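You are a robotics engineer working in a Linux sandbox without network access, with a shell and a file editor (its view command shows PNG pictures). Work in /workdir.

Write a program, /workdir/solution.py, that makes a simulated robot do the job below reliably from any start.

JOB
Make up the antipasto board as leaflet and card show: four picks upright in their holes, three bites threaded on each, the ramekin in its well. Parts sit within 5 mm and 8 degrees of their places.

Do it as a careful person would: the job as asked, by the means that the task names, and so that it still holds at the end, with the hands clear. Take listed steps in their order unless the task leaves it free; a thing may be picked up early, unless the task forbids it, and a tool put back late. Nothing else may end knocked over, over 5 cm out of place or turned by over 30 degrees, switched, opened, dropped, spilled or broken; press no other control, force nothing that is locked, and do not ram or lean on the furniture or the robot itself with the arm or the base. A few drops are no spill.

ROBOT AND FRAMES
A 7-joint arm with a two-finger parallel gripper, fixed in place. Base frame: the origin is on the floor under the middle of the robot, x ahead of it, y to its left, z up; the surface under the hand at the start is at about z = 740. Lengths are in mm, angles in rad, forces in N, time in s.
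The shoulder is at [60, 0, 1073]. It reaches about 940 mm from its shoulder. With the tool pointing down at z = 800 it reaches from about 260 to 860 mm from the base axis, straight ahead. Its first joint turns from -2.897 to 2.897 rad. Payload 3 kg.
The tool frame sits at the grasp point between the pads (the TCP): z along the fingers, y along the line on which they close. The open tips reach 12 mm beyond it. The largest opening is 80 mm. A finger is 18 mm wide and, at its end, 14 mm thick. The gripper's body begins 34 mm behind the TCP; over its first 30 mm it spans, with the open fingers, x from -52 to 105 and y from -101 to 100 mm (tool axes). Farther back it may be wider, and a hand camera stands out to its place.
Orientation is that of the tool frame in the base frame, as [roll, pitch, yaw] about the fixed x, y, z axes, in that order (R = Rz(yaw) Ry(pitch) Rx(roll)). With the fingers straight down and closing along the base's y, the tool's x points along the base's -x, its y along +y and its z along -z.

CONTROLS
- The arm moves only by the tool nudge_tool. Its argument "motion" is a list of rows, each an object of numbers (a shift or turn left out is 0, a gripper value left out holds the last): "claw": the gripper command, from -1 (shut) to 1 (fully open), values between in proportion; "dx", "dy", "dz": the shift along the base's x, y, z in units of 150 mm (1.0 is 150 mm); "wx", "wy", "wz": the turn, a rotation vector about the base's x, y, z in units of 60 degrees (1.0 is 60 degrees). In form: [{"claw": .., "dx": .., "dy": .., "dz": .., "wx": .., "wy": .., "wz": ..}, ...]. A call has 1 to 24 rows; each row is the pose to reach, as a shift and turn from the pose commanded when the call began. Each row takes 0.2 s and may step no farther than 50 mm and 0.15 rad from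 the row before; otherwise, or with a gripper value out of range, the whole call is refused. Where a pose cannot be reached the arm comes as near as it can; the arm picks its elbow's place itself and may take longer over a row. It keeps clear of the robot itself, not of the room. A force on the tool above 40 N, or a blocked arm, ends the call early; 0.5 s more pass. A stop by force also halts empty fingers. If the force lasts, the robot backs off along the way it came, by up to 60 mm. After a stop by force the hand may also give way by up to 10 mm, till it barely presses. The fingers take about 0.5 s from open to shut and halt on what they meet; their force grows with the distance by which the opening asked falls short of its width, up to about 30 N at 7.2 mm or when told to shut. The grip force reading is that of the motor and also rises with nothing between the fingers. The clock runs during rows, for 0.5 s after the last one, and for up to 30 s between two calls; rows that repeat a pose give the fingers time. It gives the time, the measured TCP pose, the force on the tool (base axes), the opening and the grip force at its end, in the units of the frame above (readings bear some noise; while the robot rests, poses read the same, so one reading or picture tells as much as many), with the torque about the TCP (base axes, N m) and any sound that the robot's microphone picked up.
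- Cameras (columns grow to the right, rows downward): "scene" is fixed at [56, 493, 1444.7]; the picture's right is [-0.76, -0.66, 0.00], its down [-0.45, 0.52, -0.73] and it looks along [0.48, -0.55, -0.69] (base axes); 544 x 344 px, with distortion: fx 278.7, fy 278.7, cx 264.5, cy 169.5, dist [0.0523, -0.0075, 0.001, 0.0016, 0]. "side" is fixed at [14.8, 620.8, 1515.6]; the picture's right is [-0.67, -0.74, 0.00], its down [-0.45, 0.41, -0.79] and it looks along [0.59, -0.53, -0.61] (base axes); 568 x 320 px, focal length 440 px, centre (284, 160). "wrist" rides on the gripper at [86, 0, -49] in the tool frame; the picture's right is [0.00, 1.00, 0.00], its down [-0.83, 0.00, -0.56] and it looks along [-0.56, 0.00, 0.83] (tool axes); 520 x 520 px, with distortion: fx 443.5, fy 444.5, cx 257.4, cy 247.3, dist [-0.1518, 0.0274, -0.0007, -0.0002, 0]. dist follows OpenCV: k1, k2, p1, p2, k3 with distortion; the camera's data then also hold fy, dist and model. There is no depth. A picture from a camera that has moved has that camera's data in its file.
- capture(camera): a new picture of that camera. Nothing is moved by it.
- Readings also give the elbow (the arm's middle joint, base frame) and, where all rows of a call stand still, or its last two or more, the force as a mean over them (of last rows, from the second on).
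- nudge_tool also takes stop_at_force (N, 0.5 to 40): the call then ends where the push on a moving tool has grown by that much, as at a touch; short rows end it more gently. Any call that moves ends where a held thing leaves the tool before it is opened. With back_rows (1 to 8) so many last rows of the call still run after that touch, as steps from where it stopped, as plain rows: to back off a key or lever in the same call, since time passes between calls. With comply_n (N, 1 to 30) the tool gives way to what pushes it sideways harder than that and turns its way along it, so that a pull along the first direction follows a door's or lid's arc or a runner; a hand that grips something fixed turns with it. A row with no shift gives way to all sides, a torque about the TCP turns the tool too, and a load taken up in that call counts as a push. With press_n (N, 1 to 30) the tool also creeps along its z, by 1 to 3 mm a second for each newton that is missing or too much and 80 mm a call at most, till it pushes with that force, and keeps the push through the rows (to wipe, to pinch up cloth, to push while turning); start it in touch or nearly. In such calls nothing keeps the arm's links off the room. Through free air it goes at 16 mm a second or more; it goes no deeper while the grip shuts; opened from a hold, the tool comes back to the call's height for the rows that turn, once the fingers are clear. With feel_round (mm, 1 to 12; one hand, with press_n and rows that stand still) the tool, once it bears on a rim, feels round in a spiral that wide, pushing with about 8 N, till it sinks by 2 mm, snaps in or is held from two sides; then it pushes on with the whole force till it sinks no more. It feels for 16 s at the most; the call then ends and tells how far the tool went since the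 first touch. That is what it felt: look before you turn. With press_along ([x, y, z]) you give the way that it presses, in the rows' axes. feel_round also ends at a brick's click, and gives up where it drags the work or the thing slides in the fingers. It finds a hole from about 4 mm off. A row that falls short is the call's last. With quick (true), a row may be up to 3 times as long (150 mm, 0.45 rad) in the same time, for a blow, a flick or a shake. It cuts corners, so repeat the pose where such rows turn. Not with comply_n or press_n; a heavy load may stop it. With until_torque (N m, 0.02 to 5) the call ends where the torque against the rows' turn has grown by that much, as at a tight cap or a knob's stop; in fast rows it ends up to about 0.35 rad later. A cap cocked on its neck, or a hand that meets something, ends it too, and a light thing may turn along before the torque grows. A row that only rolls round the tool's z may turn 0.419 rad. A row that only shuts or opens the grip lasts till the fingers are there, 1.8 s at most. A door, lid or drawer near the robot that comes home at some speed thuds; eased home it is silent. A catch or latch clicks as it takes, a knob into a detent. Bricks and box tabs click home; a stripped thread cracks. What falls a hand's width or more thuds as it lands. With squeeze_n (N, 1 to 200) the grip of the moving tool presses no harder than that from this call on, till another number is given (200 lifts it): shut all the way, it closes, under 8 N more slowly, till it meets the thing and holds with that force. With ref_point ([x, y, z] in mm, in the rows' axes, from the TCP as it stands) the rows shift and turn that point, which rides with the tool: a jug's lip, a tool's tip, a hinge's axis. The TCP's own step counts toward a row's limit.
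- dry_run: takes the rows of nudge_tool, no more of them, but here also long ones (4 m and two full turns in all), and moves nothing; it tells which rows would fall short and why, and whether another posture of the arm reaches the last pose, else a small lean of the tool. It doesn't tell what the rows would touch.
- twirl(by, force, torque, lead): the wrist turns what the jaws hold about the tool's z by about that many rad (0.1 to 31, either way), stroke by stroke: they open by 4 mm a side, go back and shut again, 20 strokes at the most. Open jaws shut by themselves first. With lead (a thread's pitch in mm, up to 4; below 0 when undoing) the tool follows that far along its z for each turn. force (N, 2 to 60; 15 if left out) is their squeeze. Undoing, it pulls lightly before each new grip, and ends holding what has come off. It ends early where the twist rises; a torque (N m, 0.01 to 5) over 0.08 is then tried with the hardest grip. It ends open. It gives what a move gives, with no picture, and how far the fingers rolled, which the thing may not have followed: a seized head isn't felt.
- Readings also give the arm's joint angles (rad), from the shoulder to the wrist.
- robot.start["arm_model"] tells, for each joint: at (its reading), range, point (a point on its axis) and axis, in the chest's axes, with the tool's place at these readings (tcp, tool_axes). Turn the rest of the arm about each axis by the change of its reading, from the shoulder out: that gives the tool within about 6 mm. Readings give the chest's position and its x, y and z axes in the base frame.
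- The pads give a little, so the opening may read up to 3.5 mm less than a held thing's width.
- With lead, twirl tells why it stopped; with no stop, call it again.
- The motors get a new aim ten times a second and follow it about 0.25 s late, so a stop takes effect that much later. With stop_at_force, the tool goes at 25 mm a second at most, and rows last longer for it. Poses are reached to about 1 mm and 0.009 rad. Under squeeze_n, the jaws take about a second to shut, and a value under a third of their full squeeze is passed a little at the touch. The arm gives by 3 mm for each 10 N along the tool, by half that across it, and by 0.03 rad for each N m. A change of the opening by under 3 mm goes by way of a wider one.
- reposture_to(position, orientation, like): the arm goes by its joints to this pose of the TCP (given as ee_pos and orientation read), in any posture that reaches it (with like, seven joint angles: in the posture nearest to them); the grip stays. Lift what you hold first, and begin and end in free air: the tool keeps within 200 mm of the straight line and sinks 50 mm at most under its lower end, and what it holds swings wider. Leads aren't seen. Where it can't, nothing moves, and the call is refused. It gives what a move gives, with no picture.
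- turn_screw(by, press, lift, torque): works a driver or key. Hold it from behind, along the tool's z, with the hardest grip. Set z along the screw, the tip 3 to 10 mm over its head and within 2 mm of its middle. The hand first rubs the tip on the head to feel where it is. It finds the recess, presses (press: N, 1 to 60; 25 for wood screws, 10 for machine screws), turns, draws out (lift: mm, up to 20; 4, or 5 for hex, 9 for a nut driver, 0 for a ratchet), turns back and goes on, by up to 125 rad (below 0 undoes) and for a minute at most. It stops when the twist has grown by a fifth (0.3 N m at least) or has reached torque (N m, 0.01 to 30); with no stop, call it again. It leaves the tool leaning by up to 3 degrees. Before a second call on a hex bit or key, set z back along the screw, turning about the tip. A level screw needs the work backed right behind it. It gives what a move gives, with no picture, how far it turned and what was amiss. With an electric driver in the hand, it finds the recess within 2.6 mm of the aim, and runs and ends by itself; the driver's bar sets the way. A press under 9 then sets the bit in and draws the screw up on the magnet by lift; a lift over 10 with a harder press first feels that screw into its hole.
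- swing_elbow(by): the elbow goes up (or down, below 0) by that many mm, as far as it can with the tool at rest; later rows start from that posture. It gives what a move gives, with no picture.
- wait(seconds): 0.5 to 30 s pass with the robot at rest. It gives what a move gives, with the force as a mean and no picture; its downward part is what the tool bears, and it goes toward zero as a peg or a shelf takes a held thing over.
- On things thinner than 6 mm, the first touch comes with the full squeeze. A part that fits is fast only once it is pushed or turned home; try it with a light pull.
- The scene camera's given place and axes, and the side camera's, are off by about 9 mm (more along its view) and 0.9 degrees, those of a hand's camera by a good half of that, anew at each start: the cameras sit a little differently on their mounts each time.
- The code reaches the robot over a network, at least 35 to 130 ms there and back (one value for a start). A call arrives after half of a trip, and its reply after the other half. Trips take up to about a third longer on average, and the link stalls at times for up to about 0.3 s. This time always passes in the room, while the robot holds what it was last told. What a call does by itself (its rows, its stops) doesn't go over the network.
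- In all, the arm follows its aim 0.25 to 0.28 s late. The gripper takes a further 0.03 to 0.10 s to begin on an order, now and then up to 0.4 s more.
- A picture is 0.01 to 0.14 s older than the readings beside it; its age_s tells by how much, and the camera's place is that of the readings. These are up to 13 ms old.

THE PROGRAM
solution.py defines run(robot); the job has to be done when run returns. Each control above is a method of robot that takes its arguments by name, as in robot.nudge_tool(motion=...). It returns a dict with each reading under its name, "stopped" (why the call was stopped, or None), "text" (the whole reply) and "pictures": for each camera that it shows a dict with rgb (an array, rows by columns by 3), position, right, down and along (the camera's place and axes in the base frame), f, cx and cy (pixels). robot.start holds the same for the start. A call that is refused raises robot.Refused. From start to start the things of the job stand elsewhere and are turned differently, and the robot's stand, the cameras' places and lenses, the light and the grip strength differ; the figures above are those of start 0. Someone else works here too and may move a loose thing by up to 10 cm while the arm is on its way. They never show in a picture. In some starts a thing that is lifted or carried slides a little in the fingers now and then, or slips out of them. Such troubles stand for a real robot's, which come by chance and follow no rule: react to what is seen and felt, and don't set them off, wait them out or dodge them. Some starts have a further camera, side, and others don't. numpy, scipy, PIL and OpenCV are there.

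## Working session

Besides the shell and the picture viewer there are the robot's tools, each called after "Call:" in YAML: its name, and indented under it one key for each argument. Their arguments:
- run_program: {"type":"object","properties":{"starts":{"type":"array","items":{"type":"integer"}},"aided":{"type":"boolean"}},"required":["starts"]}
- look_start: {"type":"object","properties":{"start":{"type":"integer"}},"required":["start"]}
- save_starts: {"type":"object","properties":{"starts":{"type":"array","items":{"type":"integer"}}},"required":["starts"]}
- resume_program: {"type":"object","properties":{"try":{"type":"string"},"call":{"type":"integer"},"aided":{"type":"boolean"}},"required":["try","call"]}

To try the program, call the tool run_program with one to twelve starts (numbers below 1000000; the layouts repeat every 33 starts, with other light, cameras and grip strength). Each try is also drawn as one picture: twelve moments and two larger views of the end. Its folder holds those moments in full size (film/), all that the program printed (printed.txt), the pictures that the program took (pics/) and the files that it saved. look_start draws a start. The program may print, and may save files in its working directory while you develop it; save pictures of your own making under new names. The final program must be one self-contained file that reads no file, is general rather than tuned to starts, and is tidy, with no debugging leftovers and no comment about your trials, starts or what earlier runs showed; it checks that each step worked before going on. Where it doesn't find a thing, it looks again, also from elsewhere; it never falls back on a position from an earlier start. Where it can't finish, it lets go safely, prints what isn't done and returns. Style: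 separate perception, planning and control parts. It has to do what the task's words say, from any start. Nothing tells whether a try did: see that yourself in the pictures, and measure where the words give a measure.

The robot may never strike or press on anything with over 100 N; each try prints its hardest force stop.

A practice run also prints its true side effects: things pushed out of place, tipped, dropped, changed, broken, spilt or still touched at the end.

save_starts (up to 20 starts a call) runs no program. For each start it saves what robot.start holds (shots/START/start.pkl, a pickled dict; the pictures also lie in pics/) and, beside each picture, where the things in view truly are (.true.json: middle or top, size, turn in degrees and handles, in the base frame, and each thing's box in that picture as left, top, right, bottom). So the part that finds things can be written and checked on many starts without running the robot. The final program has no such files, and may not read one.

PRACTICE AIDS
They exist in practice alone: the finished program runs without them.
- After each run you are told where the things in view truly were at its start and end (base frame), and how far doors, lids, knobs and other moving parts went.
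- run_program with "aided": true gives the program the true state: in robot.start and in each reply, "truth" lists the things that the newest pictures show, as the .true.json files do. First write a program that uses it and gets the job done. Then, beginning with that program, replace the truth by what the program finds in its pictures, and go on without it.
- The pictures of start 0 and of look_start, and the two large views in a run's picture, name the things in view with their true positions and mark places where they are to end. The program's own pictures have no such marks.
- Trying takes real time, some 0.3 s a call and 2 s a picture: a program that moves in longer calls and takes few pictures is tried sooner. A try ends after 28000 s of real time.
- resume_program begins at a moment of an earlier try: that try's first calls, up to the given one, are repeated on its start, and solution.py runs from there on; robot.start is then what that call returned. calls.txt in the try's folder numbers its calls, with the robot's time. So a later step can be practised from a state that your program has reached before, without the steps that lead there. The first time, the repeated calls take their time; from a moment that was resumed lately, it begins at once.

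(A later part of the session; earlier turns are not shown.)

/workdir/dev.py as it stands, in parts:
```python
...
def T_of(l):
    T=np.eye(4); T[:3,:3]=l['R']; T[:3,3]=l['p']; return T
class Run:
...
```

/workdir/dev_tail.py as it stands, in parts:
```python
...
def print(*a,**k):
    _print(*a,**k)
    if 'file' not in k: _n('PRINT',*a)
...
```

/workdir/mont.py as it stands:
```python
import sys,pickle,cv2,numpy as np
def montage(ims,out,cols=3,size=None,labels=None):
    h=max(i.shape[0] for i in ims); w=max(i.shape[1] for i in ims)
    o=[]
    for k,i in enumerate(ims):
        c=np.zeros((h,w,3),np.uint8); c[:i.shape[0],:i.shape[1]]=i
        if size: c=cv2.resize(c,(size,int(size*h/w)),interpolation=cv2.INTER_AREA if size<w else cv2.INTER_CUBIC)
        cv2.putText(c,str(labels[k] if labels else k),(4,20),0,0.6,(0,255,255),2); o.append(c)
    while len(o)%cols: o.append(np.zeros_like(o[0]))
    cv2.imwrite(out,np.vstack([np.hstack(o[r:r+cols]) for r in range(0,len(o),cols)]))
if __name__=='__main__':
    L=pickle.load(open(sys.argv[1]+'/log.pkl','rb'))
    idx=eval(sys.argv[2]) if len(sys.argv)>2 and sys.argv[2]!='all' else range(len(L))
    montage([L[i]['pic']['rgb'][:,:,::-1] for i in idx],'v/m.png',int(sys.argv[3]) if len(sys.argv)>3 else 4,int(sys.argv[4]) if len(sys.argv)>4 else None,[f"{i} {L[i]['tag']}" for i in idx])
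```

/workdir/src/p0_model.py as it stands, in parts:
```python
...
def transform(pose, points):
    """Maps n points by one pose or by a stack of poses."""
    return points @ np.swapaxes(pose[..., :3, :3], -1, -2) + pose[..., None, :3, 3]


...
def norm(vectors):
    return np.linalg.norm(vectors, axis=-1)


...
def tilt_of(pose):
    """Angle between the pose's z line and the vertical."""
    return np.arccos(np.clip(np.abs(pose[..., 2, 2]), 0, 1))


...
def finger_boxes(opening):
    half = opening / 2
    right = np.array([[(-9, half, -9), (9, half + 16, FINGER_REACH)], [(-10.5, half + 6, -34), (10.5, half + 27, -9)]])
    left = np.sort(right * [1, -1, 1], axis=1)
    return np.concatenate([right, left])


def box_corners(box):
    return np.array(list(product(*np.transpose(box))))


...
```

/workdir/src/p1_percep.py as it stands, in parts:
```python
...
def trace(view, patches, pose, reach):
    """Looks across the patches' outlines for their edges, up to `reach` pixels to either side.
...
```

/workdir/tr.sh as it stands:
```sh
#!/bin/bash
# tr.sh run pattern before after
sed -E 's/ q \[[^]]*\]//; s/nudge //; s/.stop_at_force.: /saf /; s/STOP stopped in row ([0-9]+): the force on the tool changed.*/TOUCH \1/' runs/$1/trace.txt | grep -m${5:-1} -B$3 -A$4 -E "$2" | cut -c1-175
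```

Call:
run_program:
  starts: [87,91,93,94,95,98]
  aided: true

```text
start 87: the program ran to its end; ended at 348 s after 192 calls; force stops 0; side effects: none; picture: runs/027_start87/film.png
truly, at the start (base frame, mm): antipasto board middle [593.0, 150.0, 756.0], turned -90.0 degrees; cocktail pick middle [550.0, 489.0, 812.0], turned -93.0 degrees; cocktail pick middle [548.0, 449.0, 812.0], turned -93.0 degrees; cocktail pick middle [546.0, 409.0, 812.0], turned -93.0 degrees; cocktail pick middle [544.0, 369.0, 812.0], turned -93.0 degrees; olive ramekin middle [434.0, 197.0, 757.0], turned -69.0 degrees; mozzarella ball middle [452.0, -86.0, 752.0], turned -75.0 degrees; cherry tomato middle [696.0, -367.0, 752.0], turned -34.0 degrees; green olive middle [787.0, -216.0, 752.0], turned -175.0 degrees; salami chunk middle [557.0, -288.0, 754.0], turned -67.0 degrees; cheese cube middle [646.0, -99.0, 760.0], turned 3.0 degrees; green olive middle [560.0, -94.0, 762.0], turned 47.0 degrees; mozzarella ball middle [703.0, 171.0, 752.0], turned 99.0 degrees; cherry tomato middle [816.0, -60.0, 752.0], turned -59.0 degrees; green olive middle [458.0, -23.0, 752.0], turned -151.0 degrees; salami chunk middle [448.0, -168.0, 748.0], turned 75.0 degrees
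truly, at the end (base frame, mm): antipasto board middle [593.0, 150.0, 756.0], turned -90.0 degrees; cocktail pick middle [593.0, 217.0, 816.0], turned -130.0 degrees; cocktail pick middle [593.0, 276.0, 816.0], turned -104.0 degrees; cocktail pick middle [593.0, 101.0, 816.0], turned -172.0 degrees; cocktail pick middle [593.0, 159.0, 816.0], turned 171.0 degrees; olive ramekin middle [434.0, 197.0, 757.0], turned -69.0 degrees; mozzarella ball middle [452.0, -86.0, 752.0], turned -75.0 degrees; cherry tomato middle [696.0, -367.0, 752.0], turned -34.0 degrees; green olive middle [787.0, -216.0, 752.0], turned -175.0 degrees; salami chunk middle [557.0, -288.0, 754.0], turned -67.0 degrees; cheese cube middle [646.0, -99.0, 760.0], turned 3.0 degrees; green olive middle [560.0, -94.0, 762.0], turned 47.0 degrees; mozzarella ball middle [703.0, 171.0, 752.0], turned 99.0 degrees; cherry tomato middle [816.0, -60.0, 752.0], turned -59.0 degrees; green olive middle [458.0, -23.0, 752.0], turned -151.0 degrees; salami chunk middle [448.0, -168.0, 748.0], turned 75.0 degrees
pick 1: TEST drop at 0.41 [563.3, 334.8, 934.3]
pick 2: TEST drop at 0.13 [547.8, 408.9, 950.9]
pick 3: the pick does not lie as it was measured
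pick 3: TEST drop at 0.60 [578.5, 295.9, 1008.6]
pick 3: the pick does not lie as it was measured
pick 4: TEST drop at 0.69 [524.3, 122.4, 1006.4]
pick 4: the pick does not lie as it was measured
Not done: mozzarella on pick 1, salami on pick 2, mozzarella on pick 3, salami on pick 4, tomato on pick 1, cheese on pick 2, tomato on pick 3, cheese on pick 4, olive on pick 1, olive on pick 2, olive on pick 3, olive on pick 4, ramekin in its well

start 91: the program ran to its end; ended at 716 s after 350 calls; force stops 0; side effects: none; picture: runs/027_start91/film.png
truly, at the start (base frame, mm): antipasto board middle [698.0, 150.0, 756.0], turned 85.0 degrees; cocktail pick middle [599.0, 489.0, 812.0], turned -101.0 degrees; cocktail pick middle [591.0, 450.0, 812.0], turned -101.0 degrees; cocktail pick middle [584.0, 411.0, 812.0], turned -101.0 degrees; cocktail pick middle [576.0, 371.0, 812.0], turned -101.0 degrees; olive ramekin middle [717.0, 388.0, 757.0], turned -66.0 degrees; mozzarella ball middle [438.0, -97.0, 752.0], turned 92.0 degrees; cherry tomato middle [632.0, -358.0, 752.0], turned -140.0 degrees; green olive middle [724.0, -321.0, 752.0], turned -165.0 degrees; salami chunk middle [518.0, -105.0, 748.0], turned -153.0 degrees; cheese cube middle [662.0, -277.0, 760.0], turned 29.0 degrees; green olive middle [818.0, -128.0, 752.0], turned -175.0 degrees; mozzarella ball middle [515.0, -13.0, 752.0], turned 166.0 degrees; cherry tomato middle [849.0, -290.0, 752.0], turned -118.0 degrees; green olive middle [757.0, -161.0, 762.0], turned 88.0 degrees; salami chunk middle [817.0, -62.0, 748.0], turned 56.0 degrees
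truly, at the end (base frame, mm): antipasto board middle [698.0, 150.0, 756.0], turned 85.0 degrees; cocktail pick middle [691.0, 83.0, 816.0], turned 153.0 degrees; cocktail pick middle [687.0, 25.0, 816.0], turned -103.0 degrees; cocktail pick middle [703.0, 199.0, 816.0], turned 34.0 degrees; cocktail pick middle [697.0, 141.0, 816.0], turned 149.0 degrees; olive ramekin middle [717.0, 388.0, 757.0], turned -66.0 degrees; mozzarella ball middle [438.0, -97.0, 752.0], turned 92.0 degrees; cherry tomato middle [632.0, -358.0, 752.0], turned -140.0 degrees; green olive middle [724.0, -321.0, 752.0], turned -165.0 degrees; salami chunk middle [518.0, -105.0, 748.0], turned -153.0 degrees; cheese cube middle [662.0, -277.0, 760.0], turned 29.0 degrees; green olive middle [818.0, -128.0, 752.0], turned -175.0 degrees; mozzarella ball middle [515.0, -13.0, 752.0], turned 166.0 degrees; cherry tomato middle [849.0, -290.0, 752.0], turned -118.0 degrees; green olive middle [757.0, -161.0, 762.0], turned 88.0 degrees; salami chunk middle [817.0, -62.0, 748.0], turned 56.0 degrees
pick 1: TEST drop at 0.83 [684.1, 58.5, 996.6]
pick 2: TEST drop at 0.35 [624.7, 335.3, 924.1]
pick 3: TEST drop at 0.53 [670.5, 236.3, 949.4]
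pick 3: the pick does not lie as it was measured
pick 3: the pick does not lie as it was measured
pick 3: the pick does not lie as it was measured
pick 4: it did not end in its place
pick 4: found no grasp for the pick
pick 4: the pick does not lie as it was measured
pick 4: found no grasp for the pick
pick 4: the pick is not where it was
pick 4: the fingers shut to 0.0 mm, which is not a pick
pick 4: the fingers shut to 0.0 mm, which is not a pick
Not done: mozzarella on pick 1, salami on pick 2, mozzarella on pick 3, salami on pick 4, tomato on pick 1, cheese on pick 2, tomato on pick 3, cheese on pick 4, olive on pick 1, olive on pick 2, olive on pick 3, olive on pick 4, ramekin in its well

start 93: the program ran to its end; ended at 508 s after 230 calls; force stops 0; side effects: none; picture: runs/027_start93/film.png
truly, at the start (base frame, mm): antipasto board middle [382.0, 367.0, 756.0], turned 97.0 degrees; cocktail pick middle [232.0, 741.0, 812.0], turned -21.0 degrees; cocktail pick middle [270.0, 727.0, 812.0], turned -21.0 degrees; cocktail pick middle [307.0, 713.0, 812.0], turned -21.0 degrees; cocktail pick middle [344.0, 699.0, 812.0], turned -21.0 degrees; olive ramekin middle [175.0, 586.0, 757.0], turned 131.0 degrees; mozzarella ball middle [610.0, 396.0, 752.0], turned -29.0 degrees; cherry tomato middle [622.0, 217.0, 762.0], turned 133.0 degrees; green olive middle [627.0, 87.0, 752.0], turned 36.0 degrees; salami chunk middle [870.0, 138.0, 748.0], turned -122.0 degrees; cheese cube middle [786.0, 126.0, 750.0], turned -143.0 degrees; green olive middle [801.0, 357.0, 752.0], turned -37.0 degrees; mozzarella ball middle [472.0, 543.0, 752.0], turned -69.0 degrees; cherry tomato middle [586.0, 112.0, 752.0], turned -85.0 degrees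; green olive middle [853.0, 309.0, 752.0], turned 162.0 degrees; salami chunk middle [677.0, 52.0, 748.0], turned -128.0 degrees
truly, at the end (base frame, mm): antipasto board middle [382.0, 367.0, 756.0], turned 97.0 degrees; cocktail pick middle [376.0, 416.0, 816.0], turned 129.0 degrees; cocktail pick middle [390.0, 300.0, 816.0], turned -165.0 degrees; cocktail pick middle [383.0, 358.0, 816.0], turned 45.0 degrees; cocktail pick middle [398.0, 243.0, 816.0], turned -123.0 degrees; olive ramekin middle [175.0, 586.0, 757.0], turned 131.0 degrees; mozzarella ball middle [610.0, 396.0, 752.0], turned -29.0 degrees; cherry tomato middle [622.0, 217.0, 762.0], turned 133.0 degrees; green olive middle [627.0, 87.0, 752.0], turned 36.0 degrees; salami chunk middle [870.0, 138.0, 748.0], turned -122.0 degrees; cheese cube middle [786.0, 126.0, 750.0], turned -143.0 degrees; green olive middle [801.0, 357.0, 752.0], turned -37.0 degrees; mozzarella ball middle [472.0, 543.0, 752.0], turned -69.0 degrees; cherry tomato middle [586.0, 112.0, 752.0], turned -85.0 degrees; green olive middle [853.0, 309.0, 752.0], turned 162.0 degrees; salami chunk middle [677.0, 52.0, 748.0], turned -128.0 degrees
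pick 1: TEST drop at 0.45 [329.5, 614.1, 1007.8]
pick 2: TEST drop at 0.61 [390.2, 490.8, 1006.2]
pick 3: TEST drop at 0.39 [341.0, 588.2, 1005.1]
pick 4: TEST drop at 0.13 [276.1, 500.7, 805.6]
pick 4: the pick does not lie as it was measured
Not done: mozzarella on pick 1, salami on pick 2, mozzarella on pick 3, salami on pick 4, tomato on pick 1, cheese on pick 2, tomato on pick 3, cheese on pick 4, olive on pick 1, olive on pick 2, olive on pick 3, olive on pick 4, ramekin in its well

start 94: the program ran to its end; ended at 525 s after 253 calls; force stops 1, the hardest at 40 N; side effects: none; picture: runs/027_start94/film.png
truly, at the start (base frame, mm): antipasto board middle [548.0, 101.0, 756.0], turned 38.0 degrees; cocktail pick middle [638.0, 426.0, 812.0], turned -115.0 degrees; cocktail pick middle [621.0, 390.0, 812.0], turned -115.0 degrees; cocktail pick middle [604.0, 354.0, 812.0], turned -115.0 degrees; cocktail pick middle [587.0, 317.0, 812.0], turned -115.0 degrees; olive ramekin middle [680.0, 512.0, 757.0], turned -104.0 degrees; mozzarella ball middle [656.0, -155.0, 762.0], turned -155.0 degrees; cherry tomato middle [713.0, -176.0, 762.0], turned 119.0 degrees; green olive middle [770.0, -264.0, 752.0], turned -124.0 degrees; salami chunk middle [425.0, -99.0, 748.0], turned -172.0 degrees; cheese cube middle [508.0, -121.0, 750.0], turned -180.0 degrees; green olive middle [644.0, -214.0, 762.0], turned 102.0 degrees; mozzarella ball middle [860.0, -92.0, 752.0], turned 50.0 degrees; cherry tomato middle [607.0, -297.0, 762.0], turned 36.0 degrees; green olive middle [538.0, -313.0, 762.0], turned 146.0 degrees; salami chunk middle [683.0, -301.0, 758.0], turned 69.0 degrees
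truly, at the end (base frame, mm): antipasto board middle [548.0, 101.0, 756.0], turned 38.0 degrees; cocktail pick middle [496.0, 59.0, 816.0], turned 168.0 degrees; cocktail pick middle [586.0, 131.0, 816.0], turned 173.0 degrees; cocktail pick middle [450.0, 22.0, 816.0], turned 61.0 degrees; cocktail pick middle [541.0, 95.0, 816.0], turned 67.0 degrees; olive ramekin middle [680.0, 512.0, 757.0], turned -104.0 degrees; mozzarella ball middle [656.0, -155.0, 762.0], turned -155.0 degrees; cherry tomato middle [713.0, -176.0, 762.0], turned 119.0 degrees; green olive middle [770.0, -264.0, 752.0], turned -124.0 degrees; salami chunk middle [425.0, -99.0, 748.0], turned -172.0 degrees; cheese cube middle [508.0, -121.0, 750.0], turned -180.0 degrees; green olive middle [644.0, -214.0, 762.0], turned 102.0 degrees; mozzarella ball middle [860.0, -92.0, 752.0], turned 50.0 degrees; cherry tomato middle [607.0, -297.0, 762.0], turned 36.0 degrees; green olive middle [538.0, -313.0, 762.0], turned 146.0 degrees; salami chunk middle [683.0, -301.0, 758.0], turned 69.0 degrees
pick 1: TEST drop at 0.12 [585.5, 306.4, 900.6]
pick 2: TEST drop at 0.22 [619.3, 354.1, 905.8]
pick 3: TEST drop at 0.26 [614.8, 307.7, 925.6]
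pick 4: TEST drop at 0.64 [593.2, 185.5, 947.9]
pick 4: the pick is not where it was
pick 4: the pick does not lie as it was measured
Not done: mozzarella on pick 1, salami on pick 2, mozzarella on pick 3, salami on pick 4, tomato on pick 1, cheese on pick 2, tomato on pick 3, cheese on pick 4, olive on pick 1, olive on pick 2, olive on pick 3, olive on pick 4, ramekin in its well

start 95: the program ran to its end; ended at 1121 s after 543 calls; force stops 0; side effects: none; picture: runs/027_start95/film.png
truly, at the start (base frame, mm): antipasto board middle [559.0, 268.0, 756.0], turned 167.0 degrees; cocktail pick middle [582.0, 541.0, 812.0], turned -116.0 degrees; cocktail pick middle [565.0, 505.0, 812.0], turned -116.0 degrees; cocktail pick middle [547.0, 469.0, 812.0], turned -116.0 degrees; cocktail pick middle [530.0, 433.0, 812.0], turned -116.0 degrees; olive ramekin middle [753.0, 498.0, 757.0], turned 67.0 degrees; mozzarella ball middle [631.0, 58.0, 752.0], turned 8.0 degrees; cherry tomato middle [417.0, -36.0, 752.0], turned -51.0 degrees; green olive middle [603.0, 124.0, 752.0], turned 163.0 degrees; salami chunk middle [433.0, 64.0, 748.0], turned 137.0 degrees; cheese cube middle [680.0, -319.0, 750.0], turned 86.0 degrees; green olive middle [749.0, -71.0, 752.0], turned -129.0 degrees; mozzarella ball middle [393.0, -201.0, 752.0], turned -94.0 degrees; cherry tomato middle [488.0, -216.0, 752.0], turned -91.0 degrees; green olive middle [586.0, -269.0, 752.0], turned -139.0 degrees; salami chunk middle [763.0, -141.0, 748.0], turned 61.0 degrees
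truly, at the end (base frame, mm): antipasto board middle [559.0, 268.0, 756.0], turned 167.0 degrees; cocktail pick middle [655.0, 415.0, 745.0], turned 150.0 degrees; cocktail pick middle [680.0, 239.0, 816.0], turned 174.0 degrees; cocktail pick middle [624.0, 253.0, 816.0], turned -95.0 degrees; cocktail pick middle [568.0, 266.0, 816.0], turned -80.0 degrees; olive ramekin middle [753.0, 498.0, 757.0], turned 67.0 degrees; mozzarella ball middle [631.0, 58.0, 752.0], turned 8.0 degrees; cherry tomato middle [417.0, -36.0, 752.0], turned -51.0 degrees; green olive middle [603.0, 124.0, 752.0], turned 163.0 degrees; salami chunk middle [433.0, 64.0, 748.0], turned 137.0 degrees; cheese cube middle [680.0, -319.0, 750.0], turned 86.0 degrees; green olive middle [749.0, -71.0, 752.0], turned -129.0 degrees; mozzarella ball middle [393.0, -201.0, 752.0], turned -94.0 degrees; cherry tomato middle [488.0, -216.0, 752.0], turned -91.0 degrees; green olive middle [586.0, -269.0, 752.0], turned -139.0 degrees; salami chunk middle [763.0, -141.0, 748.0], turned 61.0 degrees
pick 1: it did not end in its place
pick 1: the pick would not go in
pick 2: TEST drop at 0.72 [623.2, 317.4, 980.6]
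pick 3: the fingers shut to 0.0 mm, which is not a pick
pick 3: TEST drop at 0.35 [674.6, 361.2, 1006.1]
pick 3: the fingers shut to 0.2 mm, which is not a pick
pick 3: the fingers shut to 0.0 mm, which is not a pick
pick 4: the fingers shut to 0.0 mm, which is not a pick
pick 4: the fingers shut to 0.0 mm, which is not a pick
pick 4: the fingers shut to 0.0 mm, which is not a pick
pick 4: the fingers shut to 0.0 mm, which is not a pick
pick 4: the fingers shut to 0.0 mm, which is not a pick
pick 4: the fingers shut to 0.0 mm, which is not a pick
pick 4: the fingers shut to 0.1 mm, which is not a pick
Giving up: too many setbacks in one step
Not done: pick 4, mozzarella on pick 1, salami on pick 2, mozzarella on pick 3, salami on pick 4, tomato on pick 1, cheese on pick 2, tomato on pick 3, cheese on pick 4, olive on pick 1, olive on pick 2, olive on pick 3, olive on pick 4, ramekin in its well

start 98: the program ran to its end; ended at 328 s after 185 calls; force stops 0; side effects: none; picture: runs/027_start98/film.png
truly, at the start (base frame, mm): antipasto board middle [593.0, 100.0, 756.0], turned -90.0 degrees; cocktail pick middle [599.0, 454.0, 812.0], turned -91.0 degrees; cocktail pick middle [598.0, 414.0, 812.0], turned -91.0 degrees; cocktail pick middle [598.0, 374.0, 812.0], turned -91.0 degrees; cocktail pick middle [598.0, 334.0, 812.0], turned -91.0 degrees; olive ramekin middle [676.0, 414.0, 757.0], turned -60.0 degrees; mozzarella ball middle [719.0, -419.0, 752.0], turned 111.0 degrees; cherry tomato middle [851.0, -126.0, 752.0], turned -109.0 degrees; green olive middle [672.0, -386.0, 752.0], turned -150.0 degrees; salami chunk middle [450.0, -186.0, 748.0], turned -113.0 degrees; cheese cube middle [401.0, -252.0, 750.0], turned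 -139.0 degrees; green olive middle [575.0, -369.0, 752.0], turned -29.0 degrees; mozzarella ball middle [743.0, -116.0, 752.0], turned 7.0 degrees; cherry tomato middle [452.0, -238.0, 752.0], turned 99.0 degrees; green olive middle [698.0, -335.0, 762.0], turned 168.0 degrees; salami chunk middle [449.0, -4.0, 748.0], turned -64.0 degrees
truly, at the end (base frame, mm): antipasto board middle [593.0, 100.0, 756.0], turned -90.0 degrees; cocktail pick middle [593.0, 167.0, 816.0], turned -125.0 degrees; cocktail pick middle [593.0, 109.0, 816.0], turned 100.0 degrees; cocktail pick middle [593.0, 225.0, 816.0], turned -176.0 degrees; cocktail pick middle [593.0, 51.0, 816.0], turned -161.0 degrees; olive ramekin middle [676.0, 414.0, 757.0], turned -60.0 degrees; mozzarella ball middle [719.0, -419.0, 752.0], turned 111.0 degrees; cherry tomato middle [851.0, -126.0, 752.0], turned -109.0 degrees; green olive middle [672.0, -386.0, 752.0], turned -150.0 degrees; salami chunk middle [450.0, -186.0, 748.0], turned -113.0 degrees; cheese cube middle [401.0, -252.0, 750.0], turned -139.0 degrees; green olive middle [575.0, -369.0, 752.0], turned -29.0 degrees; mozzarella ball middle [743.0, -116.0, 752.0], turned 7.0 degrees; cherry tomato middle [452.0, -238.0, 752.0], turned 99.0 degrees; green olive middle [698.0, -335.0, 762.0], turned 168.0 degrees; salami chunk middle [449.0, -4.0, 748.0], turned -64.0 degrees
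pick 1: TEST drop at 0.55 [597.5, 278.4, 951.4]
pick 2: TEST drop at 0.13 [598.5, 414.7, 977.2]
pick 3: the pick does not lie as it was measured
pick 3: TEST drop at 0.21 [598.2, 415.7, 997.9]
pick 4: TEST drop at 0.08 [598.2, 278.8, 896.4]
Not done: mozzarella on pick 1, salami on pick 2, mozzarella on pick 3, salami on pick 4, tomato on pick 1, cheese on pick 2, tomato on pick 3, cheese on pick 4, olive on pick 1, olive on pick 2, olive on pick 3, olive on pick 4, ramekin in its well
```

```bash
cd /workdir && ./tr.sh 027_start94 "STOP" 16 8 1 | cut -c1-230; echo; ./tr.sh 027_start95 "would not go in" 150 3 1 | grep -v "sits_in_place\|add_view" | cut -c1-190 | head -70
```

```text
135 t266 2  free_hand<_run_picks [614.8, 307.7, 925.6] op 0.0 F [0.5, -0.5, -0.2]  
136 t268 10  go<look_at<examine<pick_up<_run_picks [389.1, 264.0, 911.4] op 15.7 F [0.1, 0.1, 0.1]  
137 pic 40 look_at<examine<pick_up<_run_picks 
138 t273 17  go<look_at<examine<pick_up<_run_picks [448.6, 254.0, 894.7] op 15.7 F [-0.1, 0.2, -0.1]  
139 pic 41 look_at<examine<pick_up<_run_picks 
    measure pick [430.8 275.1 745.9] tilt 90 share 0.90/252
140 t278 16  go<look_at<add_view<locate<pick_up<_run_picks [473.6, 287.3, 894.7] op 15.7 F [0.1, 0.0, -0.1]  
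141 pic 42 look_at<add_view<locate<pick_up<_run_picks 
142 t284 24  go<look_at<add_view<locate<pick_up<_run_picks [429.9, 295.2, 895.6] op 15.7 F [-0.8, -0.1, -0.1]  
143 t289 23  go<look_at<add_view<locate<pick_up<_run_picks [391.1, 296.8, 896.4] op 15.7 F [-0.4, 0.1, 0.1]  
144 pic 43 look_at<add_view<locate<pick_up<_run_picks 
    measure pick [430.8 275.1 745.9] tilt 90 share 0.89/505
145 t293 15  go<reach_round<pick_up<_run_picks [444.5, 235.5, 805.6] op 15.7 F [0.2, -0.6, 0.4]  
146 pic 44 reach_round<pick_up<_run_picks 
    fit reach_round d [ 0.6 -0.6  0. ] [431.4 274.5 745.9] tilt 90 share 0.92/222
147 t294 2  reach_round<pick_up<_run_picks [444.8, 236.3, 792.1] op 15.7 F [0.5, -0.4, 0.2]  
148 t297 10 {saf 4.0} reach_round<pick_up<_run_picks [445.5, 235.1, 755.1] op 15.7 F [-0.3, 0.1, 0.1] STOP stopped in row 10: the force on the tool passed its limit at 40 N (t
149 t298 2 {'squeeze_n': 200.0} pick_up<_run_picks [445.5, 235.1, 755.1] op 1.4 F [-0.5, -0.1, 0.6]  
150 pic 45 pick_up<_run_picks TRUE held [31.8 -0.2 29.9] tilt 90
    measure_held pick was [32.1  0.  29. ] now [31.7 -0.1 28.8] turn [ 0.3 -0.1  0.2] share 0.78/224
151 t300 7  pick_up<_run_picks [445.2, 235.0, 800.7] op 1.4 F [0.3, 0.4, 0.5]  
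152 t306 24  go<hover<_hover2<put_in<_run_picks [457.4, 222.4, 1009.4] op 1.4 F [0.4, 0.0, 0.1]  
153 t311 24  go<hover<_hover2<put_in<_run_picks [511.0, 155.4, 1010.1] op 1.4 F [-0.7, -1.1, -0.5]  
154 t316 24  go<hover<_hover2<put_in<_run_picks [543.5, 89.3, 1009.2] op 1.4 F [0.1, -0.4, 0.4]  
155 t318 7  go<hover<_hover2<put_in<_run_picks [545.3, 86.4, 1009.1] op 1.4 F [0.5, -0.3, 0.3]  

38 t84 2  put_in<_run_picks [666.9, 262.8, 991.5] op 16.1 F [-0.4, 0.0, 0.0]  
39 pic 13 check_place<put_in<_run_picks 
PRINT pick 1: it did not end in its place
47 t104 17  go<look_at<examine<pick_up<_run_picks [558.6, 424.3, 938.4] op 16.1 F [-0.4, -0.3, 1.3]  
48 pic 17 look_at<examine<pick_up<_run_picks 
49 t109 17  go<look_at<examine<pick_up<_run_picks [506.2, 447.8, 937.6] op 16.1 F [0.1, -0.8, -0.9]  
50 pic 18 look_at<examine<pick_up<_run_picks 
    measure pick [547.6 468.9 812.5] tilt 0 share 0.86/191
51 t112 4  go<reach_round<pick_up<_run_picks [546.6, 470.3, 901.6] op 16.1 F [-0.7, -0.2, 0.4]  
52 pic 19 reach_round<pick_up<_run_picks 
    fit reach_round d [ 0.  -0.2  0. ] [547.7 468.7 812.5] tilt 0 share 0.87/124
53 t113 2  reach_round<pick_up<_run_picks [547.7, 468.8, 887.2] op 16.1 F [-0.7, -0.7, 0.1]  
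54 t115 10 {saf 4.0} reach_round<pick_up<_run_picks [548.2, 468.8, 849.9] op 16.1 F [-0.7, -0.2, -0.4]  
55 t116 2 {'squeeze_n': 200.0} pick_up<_run_picks [548.1, 468.8, 850.0] op 2.2 F [-0.7, -0.7, 0.7]  
56 pic 20 pick_up<_run_picks TRUE held [ 0.3 -0.6 37. ] tilt 0
    measure_held pick was [ 0.4  0.  37.4] now [ 0.3 -0.1 37.4] turn [ 0.1 -0.   0. ] share 0.82/141
57 t118 7  pick_up<_run_picks [547.8, 468.7, 895.8] op 2.2 F [0.7, -0.8, -0.5]  
58 t122 16  go<hover<_hover2<put_in<_run_picks [681.1, 238.9, 1004.1] op 2.2 F [0.9, -0.4, -0.2]  
59 pic 21 hover<_hover2<put_in<_run_picks TRUE held [-0.   0.1 37.1] tilt 0
    measure_held pick was [ 0.3 -0.1 37.4] now [ 0.5  0.  37.4] turn [-0.1  0.2 -0. ] share 0.79/141
    fit board_is_still_there d [ 0.1 -0.4  0. ] [558.9 267.6 772. ] tilt 0 share 0.95/238
60 t125 9  insert<put_in<_run_picks [681.8, 238.6, 877.8] op 2.2 F [0.2, 0.5, -0.4]  
61 t128 18 {saf 4.0} insert<put_in<_run_picks [680.8, 239.4, 862.7] op 2.2 F [-0.3, -0.2, 1.1] TOUCH 13
62 t130 8 {saf 9.0} insert<put_in<_run_picks [680.9, 239.3, 862.5] op 2.2 F [0.3, -0.5, 0.5] TOUCH 6
63 t132 6  insert<put_in<_run_picks [680.8, 239.5, 885.6] op 2.2 F [-0.9, 0.2, -0.5]  
64 pic 22 insert<put_in<_run_picks TRUE held [ 0.9 -0.1 37.6] tilt 0
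    measure_held pick was [ 0.5  0.  37.4] now [ 0.5 -0.  37.1] turn [0.1 0.  0. ] share 0.65/141
65 t133 2  insert<put_in<_run_picks [681.0, 239.3, 876.9] op 2.2 F [0.2, 0.5, 0.6]  
66 t136 18 {saf 4.0} insert<put_in<_run_picks [680.5, 239.6, 862.6] op 2.2 F [-0.2, 0.0, 0.8] TOUCH 13
67 t138 8 {saf 9.0} insert<put_in<_run_picks [680.9, 239.5, 862.4] op 1.9 F [0.2, -1.0, 0.8] TOUCH 7
68 t140 6  insert<put_in<_run_picks [681.1, 238.6, 886.6] op 1.9 F [-0.1, 0.1, 0.6]  
69 pic 23 insert<put_in<_run_picks TRUE held [ 0.1  0.3 37.6] tilt 0
    measure_held pick was [ 0.5 -0.  37.1] now [ 0.4 -0.  37.2] turn [ 0.  -0.1 -0. ] share 0.63/141
70 t141 2  insert<put_in<_run_picks [681.3, 239.4, 878.0] op 1.9 F [1.1, 0.6, -0.9]  
71 t142 18 {saf 4.0} insert<put_in<_run_picks [681.1, 239.3, 870.3] op 1.9 F [-0.2, -0.7, 0.3] TOUCH 7
72 t145 13 {saf 9.0} insert<put_in<_run_picks [681.8, 239.5, 862.5] op 1.9 F [1.0, -0.5, 1.7] TOUCH 11
73 t147 6  insert<put_in<_run_picks [680.5, 238.8, 885.8] op 1.9 F [-0.5, 0.2, -0.8]  
74 pic 24 insert<put_in<_run_picks TRUE held [ 0.6  0.5 36.8] tilt 0
    measure_held pick was [ 0.4 -0.  37.2] now [ 0.7 -0.1 37.4] turn [ 0.   0.4 -0. ] share 0.65/143
75 t148 2  insert<put_in<_run_picks [679.5, 238.9, 877.8] op 1.9 F [0.1, -0.9, 0.5]  
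76 t150 18 {saf 4.0} insert<put_in<_run_picks [678.7, 239.5, 870.4] op 1.9 F [-0.3, 0.1, -0.5] TOUCH 8
77 t153 13 {saf 9.0} insert<put_in<_run_picks [680.3, 239.5, 862.5] op 1.9 F [-0.5, -0.5, 0.5] TOUCH 10
78 t155 6  insert<put_in<_run_picks [679.5, 239.5, 886.8] op 1.9 F [0.2, -0.3, -0.2]  
79 pic 25 insert<put_in<_run_picks TRUE held [ 0.7  0.6 36.8] tilt 1
    measure_held pick was [ 0.7 -0.1 37.4] now [ 0.5 -0.  36.8] turn [-0.  -0.2  0. ] share 0.65/143
80 t156 2  insert<put_in<_run_picks [681.3, 240.4, 876.7] op 1.9 F [0.6, -0.5, 0.3]  
81 t158 18 {saf 4.0} insert<put_in<_run_picks [681.0, 240.0, 871.1] op 1.9 F [-0.1, 0.0, -0.3] TOUCH 8
82 t160 6  insert<put_in<_run_picks [682.3, 239.7, 896.0] op 1.9 F [-0.4, 0.0, 0.3]  
83 pic 26 insert<put_in<_run_picks TRUE held [ 0.6  0.4 38. ] tilt 1
    measure_held pick was [ 0.5 -0.  36.6] now [ 0.5 -0.  37. ] turn [ 0. -0. -0.] share 0.62/142
84 t161 3  insert<put_in<_run_picks [680.7, 238.3, 878.3] op 1.9 F [0.4, 0.2, -0.3]  
85 t164 18 {saf 4.0} insert<put_in<_run_picks [680.0, 238.9, 862.7] op 1.9 F [0.0, 0.2, 0.4] TOUCH 13
86 t166 8 {saf 9.0} insert<put_in<_run_picks [680.5, 238.9, 862.8] op 1.9 F [-0.6, 0.3, 1.2] TOUCH 6
87 t168 6  insert<put_in<_run_picks [680.5, 238.3, 885.4] op 1.9 F [0.8, 0.1, -1.8]  
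88 pic 27 insert<put_in<_run_picks TRUE held [-0.3 -0.4 37.4] tilt 1
    measure_held pick was [ 0.5 -0.  37. ] now [ 0.3 -0.  36.6] turn [-0.  -0.2  0. ] share 0.64/142
89 t169 2  insert<put_in<_run_picks [680.7, 240.5, 876.8] op 1.9 F [0.4, -0.4, -1.0]  
90 t172 18 {saf 4.0} insert<put_in<_run_picks [679.4, 240.7, 863.0] op 1.9 F [0.0, -0.5, 1.4] TOUCH 12
91 t174 8 {saf 9.0} insert<put_in<_run_picks [680.4, 240.0, 862.8] op 1.9 F [0.1, -1.1, 2.0] TOUCH 6
92 t176 6  insert<put_in<_run_picks [680.1, 240.1, 885.4] op 1.9 F [0.0, 0.5, 0.0]  
93 pic 28 insert<put_in<_run_picks TRUE held [ 0.2 -0.1 37.4] tilt 1
    measure_held pick was [ 0.3 -0.  36.6] now [ 0.1 -0.1 36.7] turn [ 0.1 -0.3 -0. ] share 0.64/140
94 t177 2  insert<put_in<_run_picks [681.0, 238.7, 875.3] op 1.9 F [-0.9, -0.4, -0.2]  
95 t180 18 {saf 4.0} insert<put_in<_run_picks [680.8, 238.9, 862.7] op 1.9 F [-0.3, 0.5, 0.9] TOUCH 12
96 t182 8 {saf 9.0} insert<put_in<_run_picks [681.3, 239.3, 862.5] op 1.9 F [0.2, -0.1, 0.5] TOUCH 6
97 t183 6  insert<put_in<_run_picks [681.0, 239.1, 886.1] op 1.9 F [0.6, 0.2, -0.2]  
98 pic 29 insert<put_in<_run_picks TRUE held [ 0.8  0.4 37.1] tilt 0
    measure_held pick was [ 0.1 -0.1 36.7] now [ 0.3 -0.  37.1] turn [-0.   0.3 -0. ] share 0.66/141
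99 t184 2  insert<put_in<_run_picks [682.5, 240.3, 876.4] op 1.9 F [-0.1, -0.2, -0.2]  
100 t186 18 {saf 4.0} insert<put_in<_run_picks [682.3, 239.8, 870.2] op 1.9 F [0.3, -0.1, -0.3] TOUCH 8
```

```bash
cd /workdir && cat > t_lying.py <<'E'
import sys,re,glob
from dev import *
for f in sorted(glob.glob('runs/%s_*'%sys.argv[1])):
    run=f[5:]; r=Run(run); L=open(f+'/trace.txt').read().split('\n'); pic=None
    for i,l in enumerate(L):
        m=re.match(r'\d+ pic (\d+) reach_round',l)
        if m: pic=int(m[1])
        m=re.match(r"\d+ t\d+ nudge 2 \{'squeeze_n': 200.0\} \S+ \[([-\d., ]+)\] op ([\d.]+) F (\[.*?\])",l)
        if m and r.L[pic]['thing'][1]=='pick' and tilt_of(r.L[pic]['thing'][2])>0.9:
            T=T_of(r.L[pic]); T[:3,3]=eval(m[1]); P=r.L[pic]['thing'][2]
            tips=np.concatenate([box_corners(b) for b in finger_boxes(3)]); low=transform(T,tips)[:,2].min()
            grip=(P@np.array([0,0,36.5,1]))[:3]
            tr=min([t for t in r.L[pic]['truth'] if 'pick' in t['name']],key=lambda t:norm(t['centre']-P[:3,3]),default=None)
            print(run[9:],pic,'tilt %.0f roll %.0f'%(np.degrees(tilt_of(T)),np.degrees(np.arcsin(T[2,1]))),'lowest %.1f'%low,'stem z %.1f'%grip[2],'diff %.1f'%(grip[2]-low),'op',m[2],m[3],'TOUCH' in L[i-1] or 'STOP' in L[i-1],'pick tilt %.1f'%np.degrees(np.arccos(P[2,2])),tr and (tr['centre'][2],tr['tilt'],tr['foot_top_z']))
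E
python3 t_lying.py 027
```

```text
91 64 tilt 0 roll 0 lowest 771.9 stem z 777.9 diff 6.0 op 1.6 [0.1, -0.5, 0.6] False pick tilt 89.7 (777.0, 90, [770.0, 784.0])
91 91 tilt 7 roll -7 lowest 773.2 stem z 777.8 diff 4.6 op 1.5 [0.0, 0.1, -0.5] False pick tilt 89.8 (777.0, 90, [771.0, 783.0])
91 96 tilt 15 roll -15 lowest 741.9 stem z 745.8 diff 3.8 op 0.0 [-0.9, 0.0, 0.1] False pick tilt 89.7 (745.0, 90, [739.0, 751.0])
91 101 tilt 18 roll -15 lowest 740.7 stem z 745.9 diff 5.2 op 0.0 [0.2, 0.6, -0.5] True pick tilt 89.7 (745.0, 90, [739.0, 751.0])
91 106 tilt 50 roll -0 lowest 740.2 stem z 746.1 diff 6.0 op 1.4 [0.0, -0.3, 0.2] True pick tilt 89.8 (745.0, 90, [739.0, 751.0])
93 37 tilt 42 roll -0 lowest 774.5 stem z 789.4 diff 14.8 op 1.9 [0.2, 0.5, 0.0] False pick tilt 72.4 (777.0, 72, [752.0, 803.0])
93 45 tilt 0 roll -0 lowest 740.3 stem z 745.6 diff 5.2 op 1.4 [0.9, -0.1, 0.4] True pick tilt 90.0 (745.0, 90, [739.0, 751.0])
93 52 tilt 0 roll -0 lowest 740.2 stem z 746.0 diff 5.8 op 1.1 [0.1, 0.0, -0.2] False pick tilt 89.8 (745.0, 90, [738.0, 752.0])
93 63 tilt 10 roll -0 lowest 740.2 stem z 745.8 diff 5.6 op 1.3 [0.5, 0.0, -0.9] False pick tilt 90.0 (745.0, 90, [738.0, 752.0])
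94 35 tilt 15 roll 7 lowest 749.3 stem z 747.2 diff -2.1 op 1.3 [0.5, -0.3, 0.2] False pick tilt 103.3 (755.0, 103, [735.0, 775.0])
94 44 tilt 30 roll 0 lowest 740.2 stem z 746.0 diff 5.8 op 1.4 [-0.5, -0.1, 0.6] True pick tilt 89.9 (745.0, 90, [738.0, 752.0])
94 53 tilt 2 roll 0 lowest 764.3 stem z 775.1 diff 10.8 op 1.8 [-0.2, -0.3, 1.1] False pick tilt 72.2 (763.0, 72, [738.0, 788.0])
94 61 tilt 0 roll 0 lowest 772.8 stem z 777.6 diff 4.8 op 1.5 [0.2, 0.2, -0.1] False pick tilt 90.2 (777.0, 90, [771.0, 783.0])
94 72 tilt 29 roll 0 lowest 740.7 stem z 746.2 diff 5.5 op 1.3 [-0.2, -0.5, 0.4] False pick tilt 89.6 (745.0, 90, [738.0, 752.0])
95 62 tilt 15 roll 15 lowest 741.5 stem z 745.7 diff 4.2 op 0.0 [0.6, -0.3, 0.5] True pick tilt 90.0 (745.0, 90, [738.0, 752.0])
95 67 tilt 33 roll -15 lowest 760.1 stem z 777.3 diff 17.3 op 1.8 [-0.5, 0.4, 0.4] False pick tilt 89.7 (777.0, 90, [771.0, 783.0])
95 74 tilt 15 roll 15 lowest 740.5 stem z 745.9 diff 5.4 op 0.2 [-0.8, -0.4, 0.0] True pick tilt 89.9 (745.0, 90, [738.0, 752.0])
95 80 tilt 50 roll -8 lowest 762.1 stem z 778.0 diff 16.0 op 1.5 [0.0, 0.8, 0.2] False pick tilt 89.7 (777.0, 90, [771.0, 783.0])
95 86 tilt 15 roll 15 lowest 741.8 stem z 745.8 diff 4.0 op 0.0 [-0.1, -0.5, 0.4] True pick tilt 89.8 (745.0, 90, [738.0, 752.0])
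95 91 tilt 20 roll -0 lowest 740.8 stem z 746.0 diff 5.2 op 1.7 [0.1, 0.3, 0.1] False pick tilt 89.8 (745.0, 90, [739.0, 751.0])
95 99 tilt 15 roll 15 lowest 740.7 stem z 745.7 diff 5.0 op 0.0 [0.5, 0.4, 0.2] False pick tilt 89.9 (745.0, 90, [738.0, 752.0])
95 104 tilt 15 roll 15 lowest 741.4 stem z 745.8 diff 4.4 op 0.0 [0.0, 0.2, 0.7] True pick tilt 89.8 (745.0, 90, [739.0, 751.0])
95 114 tilt 15 roll 15 lowest 742.3 stem z 746.1 diff 3.8 op 0.0 [-0.3, -0.2, 0.3] False pick tilt 89.6 (745.0, 90, [739.0, 751.0])
95 124 tilt 15 roll 15 lowest 742.3 stem z 745.8 diff 3.6 op 0.0 [-0.4, 0.1, -0.3] False pick tilt 89.8 (745.0, 90, [739.0, 751.0])
95 134 tilt 15 roll 15 lowest 741.4 stem z 745.8 diff 4.4 op 0.0 [-0.6, 0.3, 0.1] True pick tilt 89.7 (745.0, 90, [739.0, 751.0])
95 144 tilt 15 roll 15 lowest 741.9 stem z 745.5 diff 3.6 op 0.0 [-0.4, 0.8, -1.2] False pick tilt 89.9 (745.0, 90, [739.0, 751.0])
95 154 tilt 15 roll 15 lowest 741.9 stem z 745.7 diff 3.9 op 0.1 [0.2, 0.1, 0.3] False pick tilt 89.9 (745.0, 90, [739.0, 751.0])
```

```bash
cd /workdir && ls && wc -l src/*.py && grep -n "^def \|^class \|    def " src/p2_plan.py src/p3_control.py src/p4_job.py
```

```text
__pycache__
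build.sh
cal14_cam.npy
cal14_ee.npy
camtools.py
card.py
col.py
dev.py
dev_tail.py
exp1.py
exp2.py
exp3.py
exp4.py
exp5.py
exp6.py
fix2.py
held.py
kin_test.py
lib0.py
mine.py
mine2.py
mine3.py
mont.py
mos.py
o0.txt
o1.txt
pics
runs
sh.py
sh2.py
shots
solution.py
src
src_019
src_025
src_bak_2207
start0
t1.py
t10.py
t11.py
t12.py
t13.py
t14.py
t15.py
t16.py
t17.py
t18.py
t19.py
t2.py
t20.py
t21.py
t22.py
t23.py
t24.py
t25.py
t26.py
t3.py
t4.py
t5.py
t6.py
t65.py
t65b.py
t7.py
t8.py
t9.py
t_b.py
t_g.py
t_k.py
t_l.py
t_lean.py
t_lying.py
t_p.py
t_p2.py
t_pick.py
t_pick2.py
t_share.py
t_share2.py
t_tilt.py
t_tilt2.py
t_v.py
test_tail.py
test_tail2.py
test_tail3.py
tidy1.py
tilt_cases0.pkl
tilt_cases1.pkl
tr.sh
trace.txt
v
vw.py
  272 src/p0_model.py
  677 src/p1_percep.py
  416 src/p2_plan.py
  124 src/p3_control.py
  454 src/p4_job.py
 1943 total
src/p2_plan.py:15:def hand_pose(position, heading, tilt):
src/p2_plan.py:20:def polar(poses):
src/p2_plan.py:31:def from_polar(coordinates):
src/p2_plan.py:37:def leg(start, goal, step, turn):
src/p2_plan.py:48:def path(start, corners, step, turn):
src/p2_plan.py:53:class Kinematics:
src/p2_plan.py:56:    def __init__(self, start):
src/p2_plan.py:65:    def forward(self, joints):
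src/p2_plan.py:78:    def joints_for(self, poses):
src/p2_plan.py:94:    def solve(self, poses):
src/p2_plan.py:107:def skin(boxes, spacing=17.0):
src/p2_plan.py:117:def box_distance(points, box):
src/p2_plan.py:123:def tent_distance(points, size):
src/p2_plan.py:132:def top_box(size):
src/p2_plan.py:137:def balls_of(kind, pose):
src/p2_plan.py:144:class Obstacles:
src/p2_plan.py:147:    def __init__(self, world, but=None):
src/p2_plan.py:157:    def from_solids(self, points, radii=0.0):
src/p2_plan.py:168:    def from_all(self, points, radii=0.0):
src/p2_plan.py:173:    def around(self, spots):
src/p2_plan.py:180:    def boxes_from_balls(self, poses, boxes):
src/p2_plan.py:186:    def clearances(self, poses, opening, links):
src/p2_plan.py:194:def shortage(room, least, ample):
src/p2_plan.py:199:def viewing_distance(kind):
src/p2_plan.py:203:def jaw_opening(kind):
src/p2_plan.py:208:def grip_height(kind):
src/p2_plan.py:214:class Grasp:
src/p2_plan.py:219:    def held(self):
src/p2_plan.py:229:def release_pose(slot, board, depth):
src/p2_plan.py:237:def search_ring(radius):
src/p2_plan.py:242:class Planner:
src/p2_plan.py:245:    def __init__(self, kinematics, camera, world):
src/p2_plan.py:248:    def cost(self, poses, opening, obstacles, rises=(0.0,), room=1.0):
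src/p2_plan.py:264:    def view(self, target, distance, twist, opening, unlike=(), tilt=0.0, lowest=0.0):
src/p2_plan.py:280:    def placing(self, slot, held):
src/p2_plan.py:291:    def over_the_tips(self, tool, kind, held):
src/p2_plan.py:296:    def parking(self, kind, grasp):
src/p2_plan.py:313:    def grasps_round(self, thing, heights, spins, tilts, rolls, farthest, as_ball=False):
src/p2_plan.py:332:    def rate_grasps(self, thing, options, twist, room=1.0):
src/p2_plan.py:339:    def grasp(self, thing, slot, twist):
src/p2_plan.py:360:    def can_carry(self, thing, grasp, seat):
src/p2_plan.py:365:    def makeshift_grasp(self, thing, twist):
src/p2_plan.py:384:    def route(self, start, goal, opening, load=None, but=None):
src/p2_plan.py:404:    def route_options(start, goal, keep_lean):
src/p3_control.py:7:class Setback(Exception):
src/p3_control.py:11:class DeadEnd(Exception):
src/p3_control.py:15:class Arm:
src/p3_control.py:21:    def __init__(self, robot):
src/p3_control.py:27:    def pose(self):
src/p3_control.py:31:    def opening(self):
src/p3_control.py:35:    def span(self):
src/p3_control.py:39:    def call(self, control, **arguments):
src/p3_control.py:45:    def row(self, pose):
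src/p3_control.py:50:    def follow(self, poses, **options):
src/p3_control.py:61:    def correct_aim(self):
src/p3_control.py:69:    def forget_aim(self):
src/p3_control.py:72:    def move(self, corners, step=42.0, turn=0.135):
src/p3_control.py:82:    def rise(self, height, step=20.0):
src/p3_control.py:85:    def lower(self, z, force, step):
src/p3_control.py:92:    def set_fingers(self, opening, **options):
src/p3_control.py:96:    def grips_something(self):
src/p3_control.py:104:    def straighten_elbow(self):
src/p3_control.py:112:    def is_contorted(self):
src/p3_control.py:117:    def reposture(self, pose, joints):
src/p3_control.py:123:    def picture(self):
src/p4_job.py:7:class Job:
src/p4_job.py:12:    def __init__(self, robot):
src/p4_job.py:21:    def run(self):
src/p4_job.py:35:    def twist(self):
src/p4_job.py:38:    def go(self, goal):
src/p4_job.py:44:    def view(self):
src/p4_job.py:47:    def look_at(self, target, distance, unlike=(), twist=None, tilt=0.0):
src/p4_job.py:57:    def add_view(self, views, target, distance, tilt=0.0):
src/p4_job.py:64:    def overview(self, bearing, near=False):
src/p4_job.py:77:    def sweep(self):
src/p4_job.py:93:    def survey(self):
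src/p4_job.py:109:    def map_table(self, views):
src/p4_job.py:116:    def calibrate(self, overviews):
src/p4_job.py:131:    def search(self):
src/p4_job.py:139:    def relocate_board(self):
src/p4_job.py:157:    def fill(self, step):
src/p4_job.py:173:    def next_part(self, step):
src/p4_job.py:188:    def examine(self, thing):
src/p4_job.py:208:    def locate(self, thing, views):
src/p4_job.py:221:    def pick_up(self, thing, slot):
src/p4_job.py:246:    def reach_round(self, thing, grasp):
src/p4_job.py:262:    def holds(self, kind):
src/p4_job.py:265:    def check_load(self, view, spread):
src/p4_job.py:276:    def put_in(self, slot):
src/p4_job.py:294:    def check_place(self, slot, times):
src/p4_job.py:308:    def check_pick(self, slot, views):
src/p4_job.py:316:    def tool_for(self, goal, height=0.0):
src/p4_job.py:320:    def hover(self, slot):
src/p4_job.py:334:    def insert(self, kind, goal):
src/p4_job.py:355:    def thread(self, slot, goal):
src/p4_job.py:386:    def rise_clear(self, z):
src/p4_job.py:390:    def free_hand(self):
src/p4_job.py:405:    def note_fallen(self, kind, pose):
src/p4_job.py:409:    def mind_posture(self):
src/p4_job.py:420:    def set_down(self):
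src/p4_job.py:434:    def finish(self):
src/p4_job.py:448:def run(robot):
```

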